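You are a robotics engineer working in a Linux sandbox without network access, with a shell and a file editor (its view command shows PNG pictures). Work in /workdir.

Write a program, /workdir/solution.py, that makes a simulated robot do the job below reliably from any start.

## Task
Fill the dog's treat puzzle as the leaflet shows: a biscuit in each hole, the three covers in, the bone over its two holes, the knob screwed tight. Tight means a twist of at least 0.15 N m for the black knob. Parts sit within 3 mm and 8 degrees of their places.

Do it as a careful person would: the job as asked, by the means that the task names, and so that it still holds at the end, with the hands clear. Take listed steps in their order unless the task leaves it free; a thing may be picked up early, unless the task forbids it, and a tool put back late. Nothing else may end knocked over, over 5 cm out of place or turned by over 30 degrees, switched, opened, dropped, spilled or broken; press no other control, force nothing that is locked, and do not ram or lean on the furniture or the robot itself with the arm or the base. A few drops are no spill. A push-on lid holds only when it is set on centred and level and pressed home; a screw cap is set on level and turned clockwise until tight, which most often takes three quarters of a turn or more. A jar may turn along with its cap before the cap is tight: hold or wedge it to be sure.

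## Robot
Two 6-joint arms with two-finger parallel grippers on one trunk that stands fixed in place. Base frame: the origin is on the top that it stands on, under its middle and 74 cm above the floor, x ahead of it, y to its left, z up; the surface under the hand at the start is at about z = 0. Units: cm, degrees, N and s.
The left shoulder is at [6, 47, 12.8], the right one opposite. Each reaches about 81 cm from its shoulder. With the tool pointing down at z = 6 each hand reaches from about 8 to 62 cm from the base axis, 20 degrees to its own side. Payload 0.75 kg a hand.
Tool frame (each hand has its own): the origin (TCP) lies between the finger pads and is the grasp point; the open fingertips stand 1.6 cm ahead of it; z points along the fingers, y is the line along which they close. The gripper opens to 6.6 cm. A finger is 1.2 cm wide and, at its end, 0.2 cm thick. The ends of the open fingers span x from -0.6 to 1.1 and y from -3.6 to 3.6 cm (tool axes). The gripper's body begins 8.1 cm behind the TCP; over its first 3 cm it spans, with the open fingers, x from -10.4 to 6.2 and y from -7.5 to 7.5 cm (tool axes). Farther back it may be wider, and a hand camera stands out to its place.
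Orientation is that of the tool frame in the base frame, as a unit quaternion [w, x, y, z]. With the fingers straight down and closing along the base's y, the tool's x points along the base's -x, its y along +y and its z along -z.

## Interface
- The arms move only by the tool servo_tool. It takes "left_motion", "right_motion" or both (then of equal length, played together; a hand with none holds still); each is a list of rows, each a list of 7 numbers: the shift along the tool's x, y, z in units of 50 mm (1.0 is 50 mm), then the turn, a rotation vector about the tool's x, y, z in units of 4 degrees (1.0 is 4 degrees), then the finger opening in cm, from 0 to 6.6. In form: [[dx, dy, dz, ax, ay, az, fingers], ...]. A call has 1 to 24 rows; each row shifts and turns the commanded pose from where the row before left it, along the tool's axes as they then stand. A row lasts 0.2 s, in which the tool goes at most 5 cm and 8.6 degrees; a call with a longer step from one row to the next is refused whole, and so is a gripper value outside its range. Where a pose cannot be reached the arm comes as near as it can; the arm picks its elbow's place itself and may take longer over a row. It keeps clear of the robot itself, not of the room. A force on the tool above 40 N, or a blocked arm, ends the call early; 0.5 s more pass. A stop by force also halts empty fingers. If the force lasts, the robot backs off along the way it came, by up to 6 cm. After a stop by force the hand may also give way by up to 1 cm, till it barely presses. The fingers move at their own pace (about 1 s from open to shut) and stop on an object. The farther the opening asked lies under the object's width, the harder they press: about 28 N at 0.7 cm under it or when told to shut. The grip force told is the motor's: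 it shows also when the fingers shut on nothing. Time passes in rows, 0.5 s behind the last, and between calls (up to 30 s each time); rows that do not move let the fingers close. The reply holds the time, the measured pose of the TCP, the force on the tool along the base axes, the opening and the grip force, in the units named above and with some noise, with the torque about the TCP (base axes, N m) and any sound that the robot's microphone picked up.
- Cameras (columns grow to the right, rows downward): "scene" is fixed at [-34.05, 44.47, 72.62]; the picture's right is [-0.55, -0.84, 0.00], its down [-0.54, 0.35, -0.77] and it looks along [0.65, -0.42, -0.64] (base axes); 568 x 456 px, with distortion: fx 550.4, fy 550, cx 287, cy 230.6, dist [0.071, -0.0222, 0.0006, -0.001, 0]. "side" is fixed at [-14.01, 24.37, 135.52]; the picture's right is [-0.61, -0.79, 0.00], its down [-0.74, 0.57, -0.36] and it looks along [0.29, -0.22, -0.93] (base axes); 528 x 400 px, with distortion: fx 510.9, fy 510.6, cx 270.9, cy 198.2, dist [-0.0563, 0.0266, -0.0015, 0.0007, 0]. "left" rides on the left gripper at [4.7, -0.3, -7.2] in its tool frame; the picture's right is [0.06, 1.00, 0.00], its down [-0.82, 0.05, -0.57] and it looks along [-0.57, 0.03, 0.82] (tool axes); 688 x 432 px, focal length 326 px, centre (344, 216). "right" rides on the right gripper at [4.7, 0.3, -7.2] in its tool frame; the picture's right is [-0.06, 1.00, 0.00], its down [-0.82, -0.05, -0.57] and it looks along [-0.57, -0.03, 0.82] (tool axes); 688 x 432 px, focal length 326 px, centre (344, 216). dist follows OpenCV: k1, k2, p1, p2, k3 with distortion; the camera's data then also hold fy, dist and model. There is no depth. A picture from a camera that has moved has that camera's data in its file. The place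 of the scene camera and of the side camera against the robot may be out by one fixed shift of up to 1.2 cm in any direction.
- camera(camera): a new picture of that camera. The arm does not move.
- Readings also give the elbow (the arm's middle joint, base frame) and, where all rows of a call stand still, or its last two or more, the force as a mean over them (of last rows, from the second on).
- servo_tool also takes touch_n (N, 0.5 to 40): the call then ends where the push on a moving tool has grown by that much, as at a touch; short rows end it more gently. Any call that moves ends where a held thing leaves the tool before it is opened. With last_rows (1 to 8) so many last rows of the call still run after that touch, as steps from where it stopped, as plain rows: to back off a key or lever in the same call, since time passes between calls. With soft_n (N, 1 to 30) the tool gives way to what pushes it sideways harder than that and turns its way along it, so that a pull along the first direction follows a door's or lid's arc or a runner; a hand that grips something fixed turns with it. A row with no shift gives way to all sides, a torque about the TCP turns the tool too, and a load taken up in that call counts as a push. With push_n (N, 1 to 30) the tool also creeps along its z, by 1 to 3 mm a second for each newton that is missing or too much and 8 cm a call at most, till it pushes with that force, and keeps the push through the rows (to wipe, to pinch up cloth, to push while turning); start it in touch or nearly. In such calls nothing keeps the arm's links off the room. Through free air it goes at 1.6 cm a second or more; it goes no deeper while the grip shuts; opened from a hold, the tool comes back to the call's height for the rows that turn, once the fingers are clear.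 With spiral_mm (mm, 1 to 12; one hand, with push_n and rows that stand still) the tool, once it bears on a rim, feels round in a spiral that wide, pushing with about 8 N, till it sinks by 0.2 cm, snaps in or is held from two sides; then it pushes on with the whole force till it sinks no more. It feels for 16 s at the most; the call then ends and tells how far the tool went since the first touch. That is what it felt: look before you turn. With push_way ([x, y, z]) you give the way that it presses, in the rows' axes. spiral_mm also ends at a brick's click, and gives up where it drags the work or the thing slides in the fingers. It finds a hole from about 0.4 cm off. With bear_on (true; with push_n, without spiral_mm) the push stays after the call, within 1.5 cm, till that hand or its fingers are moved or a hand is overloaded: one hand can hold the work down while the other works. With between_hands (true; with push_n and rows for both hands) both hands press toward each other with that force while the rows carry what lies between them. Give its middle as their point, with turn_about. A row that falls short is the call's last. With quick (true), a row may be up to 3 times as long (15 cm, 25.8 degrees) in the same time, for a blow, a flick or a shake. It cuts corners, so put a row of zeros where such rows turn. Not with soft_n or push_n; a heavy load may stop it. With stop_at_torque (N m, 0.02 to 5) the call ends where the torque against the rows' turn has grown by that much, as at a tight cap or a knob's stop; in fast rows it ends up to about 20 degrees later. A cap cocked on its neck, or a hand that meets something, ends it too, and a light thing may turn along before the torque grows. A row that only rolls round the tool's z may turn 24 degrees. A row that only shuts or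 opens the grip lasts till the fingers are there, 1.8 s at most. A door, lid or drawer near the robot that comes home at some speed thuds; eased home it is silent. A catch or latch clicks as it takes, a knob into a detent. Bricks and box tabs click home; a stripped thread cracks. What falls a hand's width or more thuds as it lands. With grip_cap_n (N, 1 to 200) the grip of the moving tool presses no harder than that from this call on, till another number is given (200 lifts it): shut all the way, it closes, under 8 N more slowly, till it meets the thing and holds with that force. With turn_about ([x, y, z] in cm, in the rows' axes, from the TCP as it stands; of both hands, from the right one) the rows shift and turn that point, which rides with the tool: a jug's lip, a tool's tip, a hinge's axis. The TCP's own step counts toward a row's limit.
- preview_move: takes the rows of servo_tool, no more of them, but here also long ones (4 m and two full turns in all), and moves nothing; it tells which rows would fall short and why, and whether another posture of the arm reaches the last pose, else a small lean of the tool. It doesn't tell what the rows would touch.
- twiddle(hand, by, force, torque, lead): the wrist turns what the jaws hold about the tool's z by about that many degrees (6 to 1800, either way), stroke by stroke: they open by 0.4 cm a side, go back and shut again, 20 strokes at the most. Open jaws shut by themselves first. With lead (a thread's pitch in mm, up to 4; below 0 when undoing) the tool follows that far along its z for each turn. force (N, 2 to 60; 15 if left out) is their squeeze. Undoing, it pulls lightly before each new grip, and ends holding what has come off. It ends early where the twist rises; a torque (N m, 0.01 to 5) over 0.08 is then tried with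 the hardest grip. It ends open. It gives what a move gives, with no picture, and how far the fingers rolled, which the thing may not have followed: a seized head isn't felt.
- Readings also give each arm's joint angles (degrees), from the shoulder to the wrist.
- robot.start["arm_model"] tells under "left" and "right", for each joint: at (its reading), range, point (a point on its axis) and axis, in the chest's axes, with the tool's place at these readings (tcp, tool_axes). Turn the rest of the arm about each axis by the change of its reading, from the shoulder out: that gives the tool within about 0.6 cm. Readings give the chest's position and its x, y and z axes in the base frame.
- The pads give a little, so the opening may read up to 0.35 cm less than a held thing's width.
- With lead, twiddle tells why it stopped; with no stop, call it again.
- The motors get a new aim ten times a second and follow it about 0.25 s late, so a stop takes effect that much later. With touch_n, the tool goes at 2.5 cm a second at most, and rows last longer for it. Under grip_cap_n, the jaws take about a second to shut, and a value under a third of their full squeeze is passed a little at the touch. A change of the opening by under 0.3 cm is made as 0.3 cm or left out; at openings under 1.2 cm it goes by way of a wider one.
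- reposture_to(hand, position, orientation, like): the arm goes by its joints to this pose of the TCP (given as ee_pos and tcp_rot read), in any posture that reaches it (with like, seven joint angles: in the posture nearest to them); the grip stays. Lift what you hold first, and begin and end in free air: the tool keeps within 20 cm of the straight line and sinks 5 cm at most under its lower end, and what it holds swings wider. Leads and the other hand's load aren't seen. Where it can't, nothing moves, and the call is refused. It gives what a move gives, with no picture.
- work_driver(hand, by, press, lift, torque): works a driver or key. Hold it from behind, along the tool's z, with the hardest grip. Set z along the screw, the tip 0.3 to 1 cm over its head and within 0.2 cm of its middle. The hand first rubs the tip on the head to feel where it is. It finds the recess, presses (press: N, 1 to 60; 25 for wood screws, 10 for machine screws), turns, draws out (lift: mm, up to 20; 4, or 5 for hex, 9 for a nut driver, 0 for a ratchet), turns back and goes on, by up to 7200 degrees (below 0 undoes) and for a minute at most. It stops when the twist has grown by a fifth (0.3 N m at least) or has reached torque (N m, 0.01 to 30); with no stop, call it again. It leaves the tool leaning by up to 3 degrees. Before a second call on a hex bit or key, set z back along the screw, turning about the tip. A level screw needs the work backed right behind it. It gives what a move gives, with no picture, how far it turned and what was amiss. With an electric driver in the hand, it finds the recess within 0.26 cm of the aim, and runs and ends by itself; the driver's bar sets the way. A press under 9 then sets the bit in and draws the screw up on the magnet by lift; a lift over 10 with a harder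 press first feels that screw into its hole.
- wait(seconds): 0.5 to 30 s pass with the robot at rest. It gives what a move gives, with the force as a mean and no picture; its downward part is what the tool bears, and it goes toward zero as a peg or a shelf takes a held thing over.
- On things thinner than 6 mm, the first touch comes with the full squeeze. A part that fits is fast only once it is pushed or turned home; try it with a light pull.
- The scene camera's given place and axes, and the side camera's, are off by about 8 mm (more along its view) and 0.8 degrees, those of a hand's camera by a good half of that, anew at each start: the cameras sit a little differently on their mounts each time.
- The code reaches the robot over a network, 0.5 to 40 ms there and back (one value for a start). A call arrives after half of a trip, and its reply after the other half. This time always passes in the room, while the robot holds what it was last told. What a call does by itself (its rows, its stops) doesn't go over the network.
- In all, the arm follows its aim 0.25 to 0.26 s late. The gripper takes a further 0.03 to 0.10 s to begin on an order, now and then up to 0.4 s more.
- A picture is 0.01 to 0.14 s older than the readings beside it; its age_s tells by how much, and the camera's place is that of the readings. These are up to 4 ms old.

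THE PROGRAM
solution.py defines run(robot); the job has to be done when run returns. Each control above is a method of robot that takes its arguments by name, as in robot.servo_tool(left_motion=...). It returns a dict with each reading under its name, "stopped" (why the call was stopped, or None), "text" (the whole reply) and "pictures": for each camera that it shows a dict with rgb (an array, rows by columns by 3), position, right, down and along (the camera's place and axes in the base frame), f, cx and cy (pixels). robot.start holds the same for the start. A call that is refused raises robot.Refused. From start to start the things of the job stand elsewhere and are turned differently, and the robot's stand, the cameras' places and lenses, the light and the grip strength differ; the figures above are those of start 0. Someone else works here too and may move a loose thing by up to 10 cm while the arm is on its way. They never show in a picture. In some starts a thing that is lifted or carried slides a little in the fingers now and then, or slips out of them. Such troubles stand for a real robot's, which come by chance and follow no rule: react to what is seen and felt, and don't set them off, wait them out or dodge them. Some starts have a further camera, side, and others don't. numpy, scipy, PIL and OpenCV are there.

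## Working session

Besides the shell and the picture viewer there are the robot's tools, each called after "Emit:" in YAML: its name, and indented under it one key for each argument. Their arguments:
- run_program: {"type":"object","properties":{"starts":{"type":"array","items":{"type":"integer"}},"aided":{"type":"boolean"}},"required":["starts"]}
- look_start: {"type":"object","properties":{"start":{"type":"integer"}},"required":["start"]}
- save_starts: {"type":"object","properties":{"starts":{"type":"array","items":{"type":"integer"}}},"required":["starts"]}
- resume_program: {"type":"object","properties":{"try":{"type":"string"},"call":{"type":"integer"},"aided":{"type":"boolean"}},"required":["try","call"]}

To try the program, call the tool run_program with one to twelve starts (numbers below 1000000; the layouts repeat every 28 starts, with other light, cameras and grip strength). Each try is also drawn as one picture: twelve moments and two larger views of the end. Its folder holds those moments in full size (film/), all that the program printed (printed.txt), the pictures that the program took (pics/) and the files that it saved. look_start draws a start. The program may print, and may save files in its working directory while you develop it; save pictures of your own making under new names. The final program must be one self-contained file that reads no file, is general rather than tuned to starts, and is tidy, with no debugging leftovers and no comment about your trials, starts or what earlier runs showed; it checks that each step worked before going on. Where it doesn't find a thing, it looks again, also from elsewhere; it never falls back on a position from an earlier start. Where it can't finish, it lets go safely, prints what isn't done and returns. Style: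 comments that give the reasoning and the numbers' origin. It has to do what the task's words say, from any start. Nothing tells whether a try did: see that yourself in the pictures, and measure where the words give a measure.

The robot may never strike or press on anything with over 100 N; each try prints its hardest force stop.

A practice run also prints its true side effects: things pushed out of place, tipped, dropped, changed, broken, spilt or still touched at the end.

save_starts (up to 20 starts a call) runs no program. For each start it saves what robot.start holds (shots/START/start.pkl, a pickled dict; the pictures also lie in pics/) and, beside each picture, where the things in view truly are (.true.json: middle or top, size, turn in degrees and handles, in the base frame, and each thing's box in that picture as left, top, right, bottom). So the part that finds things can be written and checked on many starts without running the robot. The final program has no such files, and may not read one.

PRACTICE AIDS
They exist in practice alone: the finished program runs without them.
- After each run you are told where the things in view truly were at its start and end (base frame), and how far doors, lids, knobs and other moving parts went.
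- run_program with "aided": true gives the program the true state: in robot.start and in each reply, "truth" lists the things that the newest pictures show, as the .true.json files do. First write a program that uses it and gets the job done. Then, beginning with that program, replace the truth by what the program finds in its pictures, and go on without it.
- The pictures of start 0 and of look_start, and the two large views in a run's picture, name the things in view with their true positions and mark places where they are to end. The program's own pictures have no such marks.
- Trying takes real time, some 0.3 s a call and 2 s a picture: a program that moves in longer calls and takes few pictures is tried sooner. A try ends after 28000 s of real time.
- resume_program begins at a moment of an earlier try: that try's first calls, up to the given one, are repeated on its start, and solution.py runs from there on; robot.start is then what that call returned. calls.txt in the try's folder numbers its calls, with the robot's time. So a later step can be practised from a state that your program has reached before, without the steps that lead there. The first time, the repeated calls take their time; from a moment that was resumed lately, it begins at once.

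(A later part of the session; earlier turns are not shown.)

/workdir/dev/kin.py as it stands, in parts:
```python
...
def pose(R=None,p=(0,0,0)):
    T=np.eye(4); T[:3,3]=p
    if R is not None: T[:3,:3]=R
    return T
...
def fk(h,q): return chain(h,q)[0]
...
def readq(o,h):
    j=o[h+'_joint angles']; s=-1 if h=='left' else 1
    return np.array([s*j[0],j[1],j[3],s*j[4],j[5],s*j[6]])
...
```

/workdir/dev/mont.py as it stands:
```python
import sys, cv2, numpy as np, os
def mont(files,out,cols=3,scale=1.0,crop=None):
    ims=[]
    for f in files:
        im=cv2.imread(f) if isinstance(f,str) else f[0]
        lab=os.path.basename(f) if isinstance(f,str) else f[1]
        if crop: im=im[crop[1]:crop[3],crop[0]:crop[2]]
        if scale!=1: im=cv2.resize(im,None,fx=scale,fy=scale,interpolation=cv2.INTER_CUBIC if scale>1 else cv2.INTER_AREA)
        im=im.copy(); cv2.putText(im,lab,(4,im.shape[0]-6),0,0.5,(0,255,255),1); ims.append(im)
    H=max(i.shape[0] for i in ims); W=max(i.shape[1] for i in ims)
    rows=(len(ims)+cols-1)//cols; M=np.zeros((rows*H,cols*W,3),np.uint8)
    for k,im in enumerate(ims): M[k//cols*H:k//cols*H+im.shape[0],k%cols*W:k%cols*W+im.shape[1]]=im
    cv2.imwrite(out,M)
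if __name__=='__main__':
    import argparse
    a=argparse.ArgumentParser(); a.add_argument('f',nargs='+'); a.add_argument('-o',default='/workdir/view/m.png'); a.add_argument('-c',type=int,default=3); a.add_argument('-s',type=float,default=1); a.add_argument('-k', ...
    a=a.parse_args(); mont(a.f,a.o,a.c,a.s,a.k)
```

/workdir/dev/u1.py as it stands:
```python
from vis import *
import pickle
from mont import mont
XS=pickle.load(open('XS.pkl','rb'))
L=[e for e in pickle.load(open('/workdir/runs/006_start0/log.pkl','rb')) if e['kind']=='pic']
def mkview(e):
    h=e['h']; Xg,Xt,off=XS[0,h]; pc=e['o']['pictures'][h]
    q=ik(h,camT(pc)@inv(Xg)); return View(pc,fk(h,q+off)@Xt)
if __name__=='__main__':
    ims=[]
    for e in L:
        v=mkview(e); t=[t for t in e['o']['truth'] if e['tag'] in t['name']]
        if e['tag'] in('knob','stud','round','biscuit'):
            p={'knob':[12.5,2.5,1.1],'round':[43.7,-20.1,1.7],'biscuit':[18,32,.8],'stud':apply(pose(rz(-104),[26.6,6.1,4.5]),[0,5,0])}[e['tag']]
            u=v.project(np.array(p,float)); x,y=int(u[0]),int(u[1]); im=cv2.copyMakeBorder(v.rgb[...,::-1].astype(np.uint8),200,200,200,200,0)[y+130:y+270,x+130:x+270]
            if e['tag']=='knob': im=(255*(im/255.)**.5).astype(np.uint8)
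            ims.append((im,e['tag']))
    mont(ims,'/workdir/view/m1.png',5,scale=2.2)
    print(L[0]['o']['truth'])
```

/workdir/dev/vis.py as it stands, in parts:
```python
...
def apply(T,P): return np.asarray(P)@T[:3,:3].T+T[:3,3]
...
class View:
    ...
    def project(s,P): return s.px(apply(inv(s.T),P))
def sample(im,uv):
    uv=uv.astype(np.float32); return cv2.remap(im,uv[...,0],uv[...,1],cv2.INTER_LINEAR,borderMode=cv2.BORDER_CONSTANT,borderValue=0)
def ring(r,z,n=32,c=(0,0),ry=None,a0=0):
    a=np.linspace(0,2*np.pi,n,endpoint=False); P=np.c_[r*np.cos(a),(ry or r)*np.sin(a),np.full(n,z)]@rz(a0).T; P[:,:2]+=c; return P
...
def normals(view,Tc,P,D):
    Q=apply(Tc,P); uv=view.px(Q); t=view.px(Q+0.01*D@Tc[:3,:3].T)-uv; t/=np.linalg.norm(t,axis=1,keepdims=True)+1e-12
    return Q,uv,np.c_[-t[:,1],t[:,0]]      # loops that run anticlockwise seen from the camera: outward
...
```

View /workdir/view/m1.png

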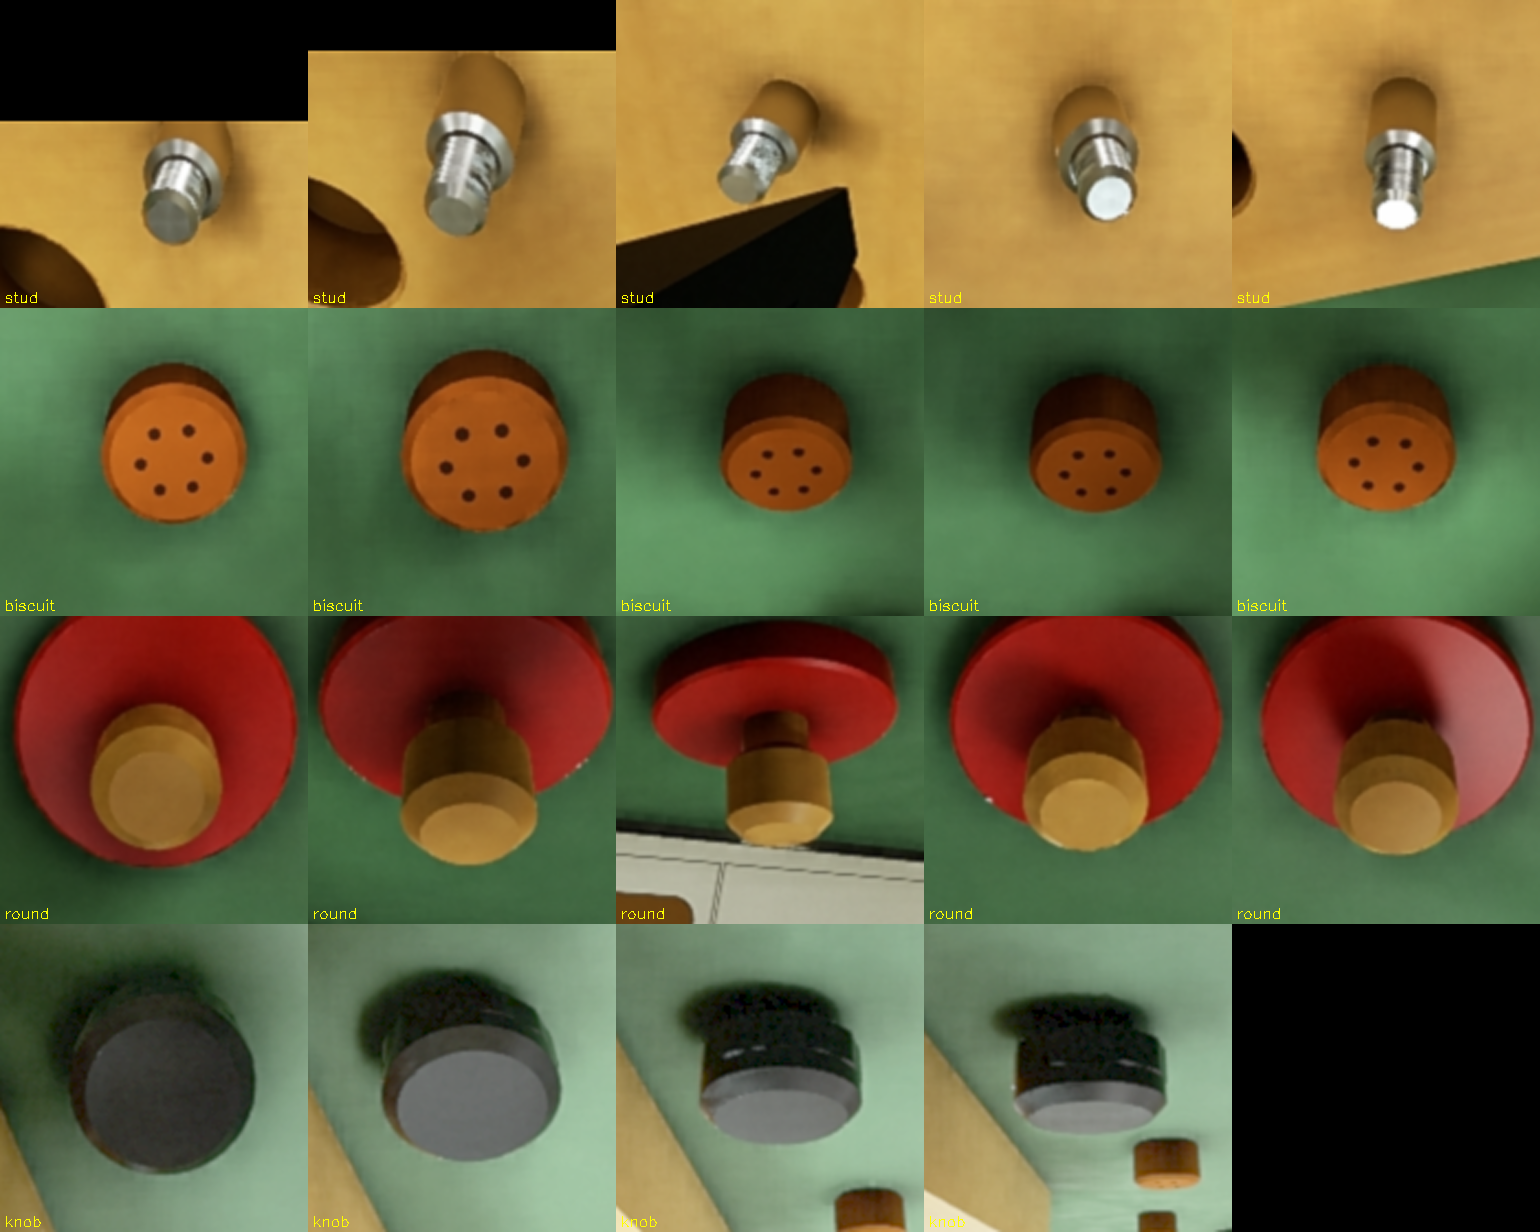

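```bash
cd /workdir/dev; cat > u2.py <<'E'
from u1 import *
from scipy.optimize import least_squares
from boardba import tri,sq
def gsearch(view,uv,n,reach):
    s=np.arange(-reach-1,reach+1.01,.25); t=np.c_[n[:,1],-n[:,0]]; G=uv[:,None]+s[None,:,None]*n[:,None]
    c=sum(sample(np.sqrt(view.rgb+2),G+k*t[:,None]) for k in (-2,-1,0,1,2))/5
    g=np.linalg.norm(c[:,4:]-c[:,:-4],axis=2); so=s[2:-2]; k=np.argmax(g*np.exp(-.5*(so/reach)**2),1); r=np.arange(len(uv))
    return so[k],(g[r,k]>.25)&(k>0)&(k<len(so)-1)
def visible(P,eye,prof):
    zs=np.array([p[1] for p in prof]); rs=np.array([p[0] for p in prof]); d=eye-P; d/=np.linalg.norm(d,axis=1,keepdims=True)
    Q=P[:,None]+d[:,None]*np.arange(.08,6,.04)[None,:,None]; R=np.interp(Q[...,2],zs+np.arange(len(zs))*1e-6,rs,left=0,right=0)
    return ~(np.hypot(Q[...,0],Q[...,1])<R-.005).any(1)
def run(tag,p0,prof,names,x0,use,base=0):
    vs=[mkview(e) for e in L if e['tag']==tag]; x=np.r_[x0,np.tile([0,0,0],len(vs)),p0].astype(float); k=len(x0); xi=x.copy()
    def curves(x): return [ring(r,z,60) for i,(r,z) in enumerate(prof(*x[:k])) if i in use]
    def org(x,j): return np.r_[x[-2:],base]+x[k+3*j:k+3*j+3]
    for reach in (8,6,5,4,3,3,2,2,2):
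        M=[]
        for j,v in enumerate(vs):
            Tc=inv(v.T)@pose(None,org(x,j)); eye=inv(Tc)[:3,3]; P=np.vstack(curves(x)); D=np.c_[-P[:,1],P[:,0],0*P[:,0]]
            Q,uv,n=normals(v,Tc,P,D); off,ok=gsearch(v,uv,n,reach); ok&=visible(P,eye,prof(*x[:k]))&(uv[:,1]>3); M.append((ok,(uv+off[:,None]*n)[ok],n[ok]))
        def res(x):
            P=np.vstack(curves(x)); return np.r_[np.concatenate([((m[1]-v.project(P[m[0]]+org(x,j)))*m[2]).sum(1) for j,(v,m) in enumerate(zip(vs,M))]),(x-xi)[:k]*6,x[k:-2]*20]
        o=least_squares(res,x,loss='cauchy',f_scale=reach/4); x=o.x
    print(tag,dict(zip(names.split(),x[:k].round(2))),x[-2:],'shift',x[k:-2],np.median(abs(o.fun)))
    ims=[]
    for j,v in enumerate(vs[:5]):
        P=np.vstack(curves(x)); eye=v.T[:3,3]-org(x,j); uv=v.project(P[visible(P,eye,prof(*x[:k]))]+org(x,j)); c=np.clip(uv.mean(0),70,[617,361]).astype(int)
        im=v.rgb[c[1]-70:c[1]+70,c[0]-70:c[0]+70,::-1]; im=cv2.resize((255*(im/255)**.6).astype(np.uint8),None,fx=2.2,fy=2.2,interpolation=cv2.INTER_CUBIC)
        for p in (uv-c+70.5)*2.2-.5: cv2.circle(im,tuple(int(round(a*8)) for a in p),5,(255,255,0),-1,cv2.LINE_AA,3)
        ims.append((im,tag))
    return ims
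ims=run('biscuit',[18,32],lambda r,c,d,h:[(r-c,0),(r,d),(r,h-d),(r-c,h)],'r c d h',[1.2,.15,.15,1.5],[1,2,3])
ims+=run('round',[43.7,-20.1],lambda R,t,c,rn,zn,rh,zh,rt,h:[(R,0.1),(R,t-c),(R-c,t),(rn,t),(rn,zn),(rh,zn),(rh,zh),(rt,h)],'R t c rn zn rh zh rt h',[2.6,.8,.08,.6,1.9,.95,3.1,.7,3.4],[1,2,5,6,7])
p=apply(pose(rz(-104),[26.9,5.9,0]),[0,5,0])[:2]
ims+=run('stud',p,lambda R,a,b,r,c,rt,h:[(R,0),(R,a),(r,b),(r,c),(rt,h)],'R a b r c rt h',[.6,1.4,1.6,.4,3.05,.3,3.2],[0,1,3,4],3.2)
ims+=run('knob',[12.5,2.5],lambda rh,a,R,b,rt,h:[(rh,0),(rh,a),(R,a),(R,b),(rt,h)],'rh a R b rt h',[1.2,.7,1.6,1.85,1.3,2.1],[2,3,4])
mont(ims,'/workdir/view/m1.png',5)
E
python u2.py
```

```text
biscuit {'r': np.float64(1.31), 'c': np.float64(0.16), 'd': np.float64(0.19), 'h': np.float64(0.38)} [18.35 31.69] shift [-0.    0.41 -0.17 -0.    0.39  0.02  0.26  0.   -0.01  0.32  0.01  0.01 -0.4  -0.03  0.  ] 0.21096199536900784
round {'R': np.float64(2.59), 't': np.float64(0.54), 'c': np.float64(-0.0), 'rn': np.float64(0.6), 'zn': np.float64(1.1), 'rh': np.float64(0.75), 'zh': np.float64(3.06), 'rt': np.float64(0.75), 'h': np.float64(3.06)} [ 43.58 -20.17] shift [ 0.01 -0.01  0.05 -0.05  0.03 -0.05 -0.    0.1   0.01 -0.01 -0.01 -0.    0.01  0.   -0.02] 0.24859754294154052
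stud {'R': np.float64(0.47), 'a': np.float64(1.93), 'b': np.float64(1.6), 'r': np.float64(0.28), 'c': np.float64(3.58), 'rt': np.float64(0.28), 'h': np.float64(3.58)} [31.54  5.22] shift [ 0.35  0.   -0.02 -0.    0.01  0.01  0.19 -0.52 -0.45  0.   -0.51  0.   -0.19 -0.01  0.  ] 0.4816362549690382
knob {'rh': np.float64(1.2), 'a': np.float64(0.65), 'R': np.float64(1.56), 'b': np.float64(1.78), 'rt': np.float64(1.27), 'h': np.float64(2.1)} [12.33  2.49] shift [ 0.06  0.    0.02  0.01 -0.07 -0.01 -0.01 -0.01 -0.12 -0.07  0.01 -0.15] 0.21728491093733843
```

View /workdir/view/m1.png

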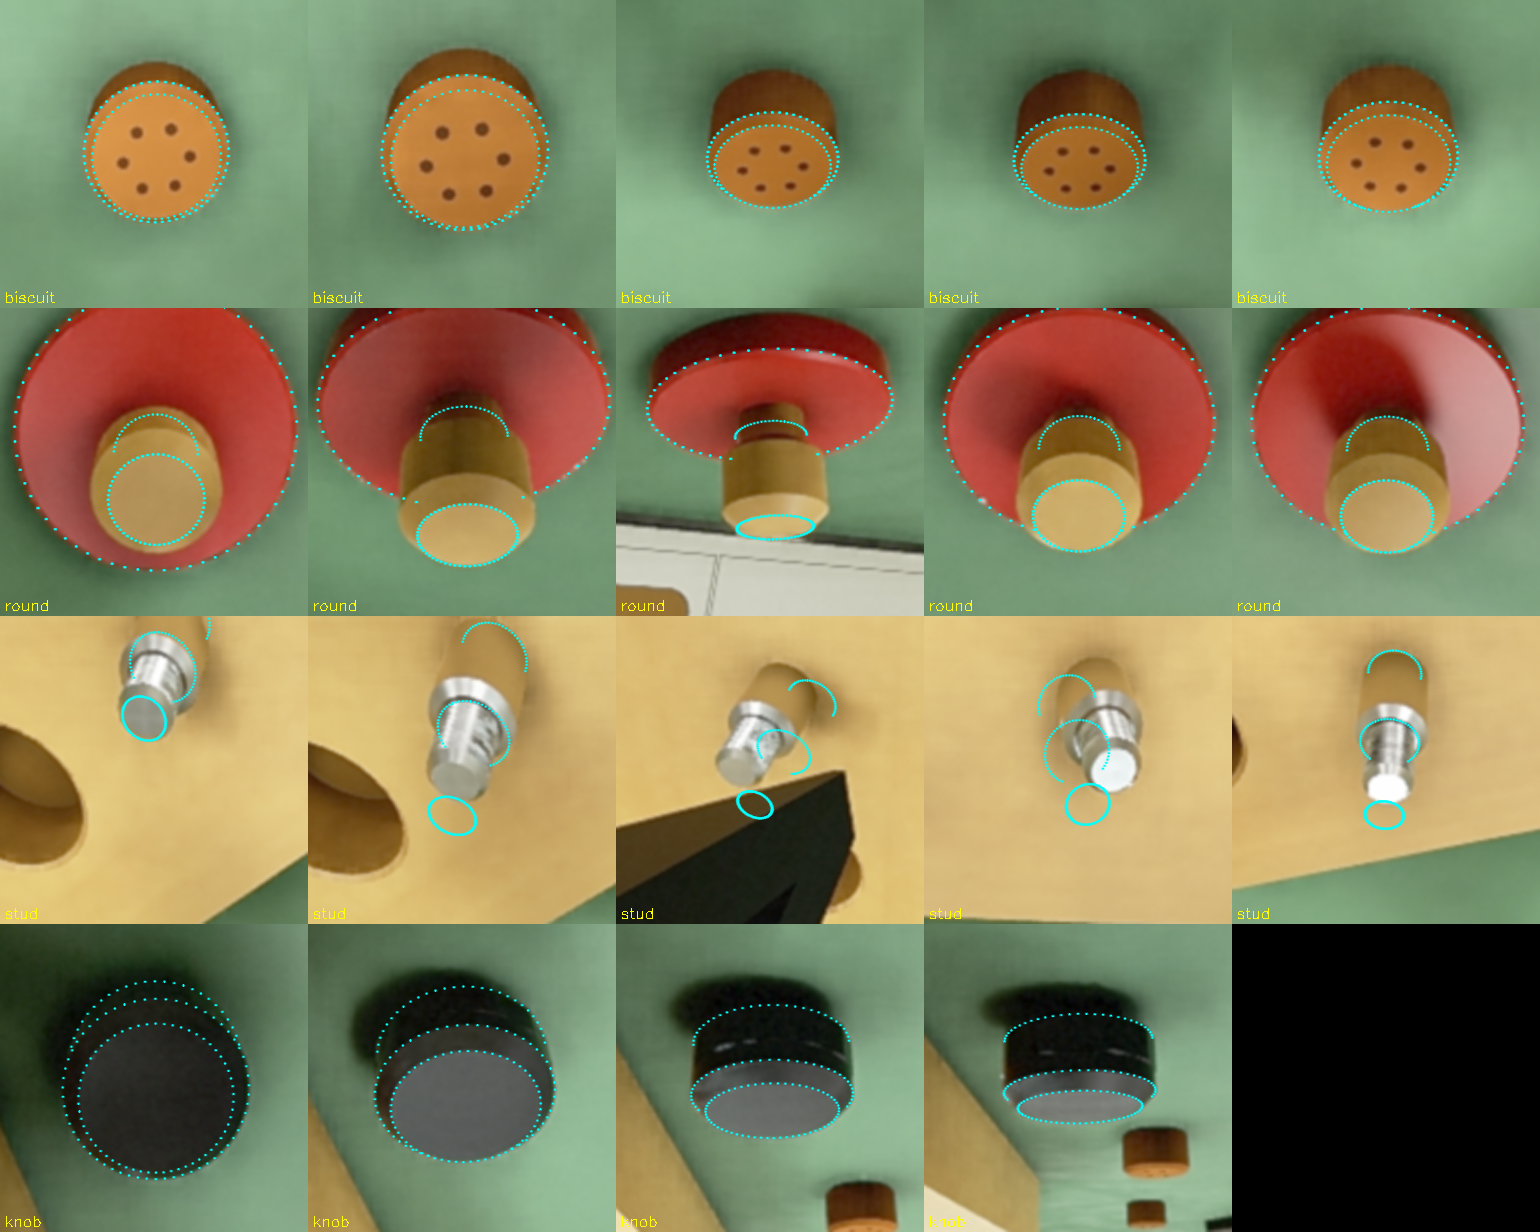

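```bash
cd /workdir/dev; cat > u3.py <<'E'
from vis import *
import pickle
from mont import mont
XS=pickle.load(open('XS.pkl','rb'))
ims=[]
for s in (1,):
    for e in pickle.load(open(f'/workdir/runs/005_start{s}/log.pkl','rb')):
        if e['kind']=='pic' and e['tag']=='fingers' and e['h']=='left':
            v=View(e['o']['pictures'][e['h']],XS[s,e['h']][1].copy()); g=e['last'][e['h']+'_finger_gap']
            im=(255*(v.rgb[...,::-1]/255)**.5).astype(np.uint8).copy()
            for x in range(0,688,50):
                for y in range(0,432,50): cv2.circle(im,(x,y),1,(0,0,255),-1)
            ims.append((im,str(g)))
print(len(ims),XS[1,'left'][1])
mont(ims[:4],'/workdir/view/m1.png',2)
import glob
for s in range(40):
    o=pickle.load(open(f'/workdir/shots/{s}/start.pkl','rb'))
    print(s,[round(np.linalg.norm(fk(h,readq(o,h))[:3,3]-o[h+'_ee_pos']),2) for h in ('left','right')],end='; ')
print(o.keys(), o['pictures']['scene'].keys())
E
python u3.py | sed 's/np.float64//g'
```

```text
5 [[ 0.06 -0.82 -0.57  4.55]
 [ 1.    0.05  0.04 -0.07]
 [-0.01 -0.57  0.82 -7.62]
 [ 0.    0.    0.    1.  ]]
0 [(0.03), (0.04)]; 1 [(0.05), (0.04)]; 2 [(0.05), (0.05)]; 3 [(0.04), (0.05)]; 4 [(0.03), (0.04)]; 5 [(0.05), (0.02)]; 6 [(0.04), (0.05)]; 7 [(0.04), (0.04)]; 8 [(0.04), (0.02)]; 9 [(0.08), (0.02)]; 10 [(0.06), (0.03)]; 11 [(0.04), (0.04)]; 12 [(0.06), (0.03)]; 13 [(0.03), (0.04)]; 14 [(0.02), (0.05)]; 15 [(0.04), (0.02)]; 16 [(0.04), (0.07)]; 17 [(0.03), (0.04)]; 18 [(0.03), (0.01)]; 19 [(0.03), (0.01)]; 20 [(0.05), (0.06)]; 21 [(0.02), (0.04)]; 22 [(0.04), (0.05)]; 23 [(0.04), (0.03)]; 24 [(0.05), (0.03)]; 25 [(0.05), (0.08)]; 26 [(0.05), (0.05)]; 27 [(0.04), (0.06)]; 28 [(0.07), (0.06)]; 29 [(0.04), (0.05)]; 30 [(0.03), (0.03)]; 31 [(0.03), (0.02)]; 32 [(0.02), (0.04)];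 33 [(0.04), (0.05)]; 34 [(0.02), (0.04)]; 35 [(0.03), (0.03)]; 36 [(0.04), (0.04)]; 37 [(0.02), (0.04)]; 38 [(0.05), (0.03)]; 39 [(0.02), (0.02)]; dict_keys(['stopped', 'text', 'time_s', 'left_ee_pos', 'left_tcp_rot', 'left_force', 'left_wrist_torque', 'left_finger_gap', 'left_finger_force', 'left_joint angles', 'left_elbow', 'right_ee_pos', 'right_tcp_rot', 'right_force', 'right_wrist_torque', 'right_finger_gap', 'right_finger_force', 'right_joint angles', 'right_elbow', 'chest position', 'chest axes', 'pictures', 'arm_model']) dict_keys(['position', 'right', 'down', 'along', 'f', 'cx', 'cy', 'fy', 'dist', 'model', 'age_s', 'rgb'])
```

View /workdir/view/m1.png

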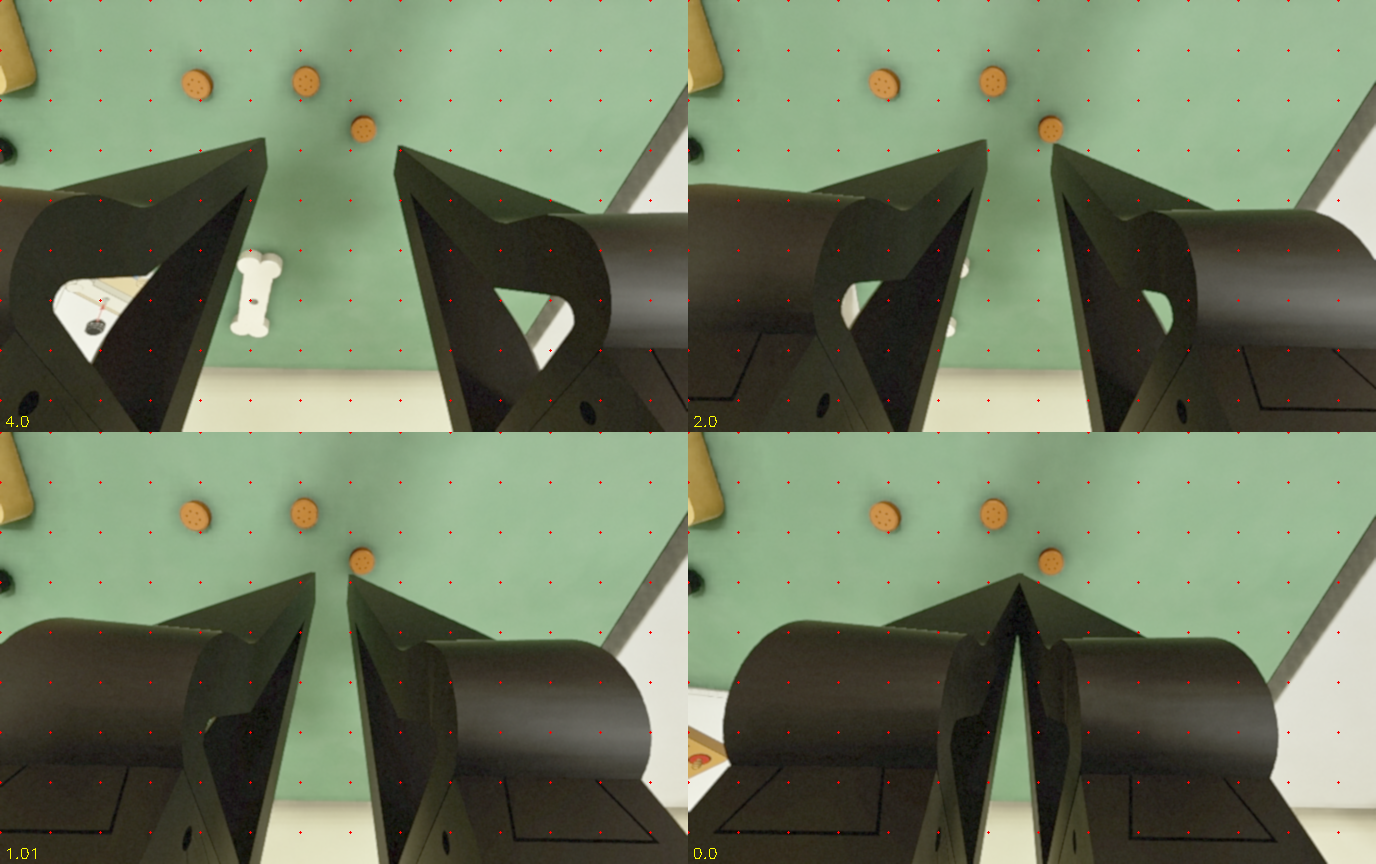

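```bash
cd /workdir/dev; cat > u4.py <<'E'
from u1 import *
ims=[(mkview(e).rgb[...,::-1].astype(np.uint8),e['tag']) for e in L if e['tag']=='bone']
ims+=[(mkview(e).rgb[...,::-1].astype(np.uint8),e['tag']) for e in L if e['tag']=='triangle'][1:4]
ims+=[(mkview(e).rgb[...,::-1].astype(np.uint8),e['tag']) for e in L if e['tag']=='square'][1:4]
mont(ims,'/workdir/view/m1.png',4,crop=(150,0,530,300))
E
python u4.py
```

```text
(no output)
```

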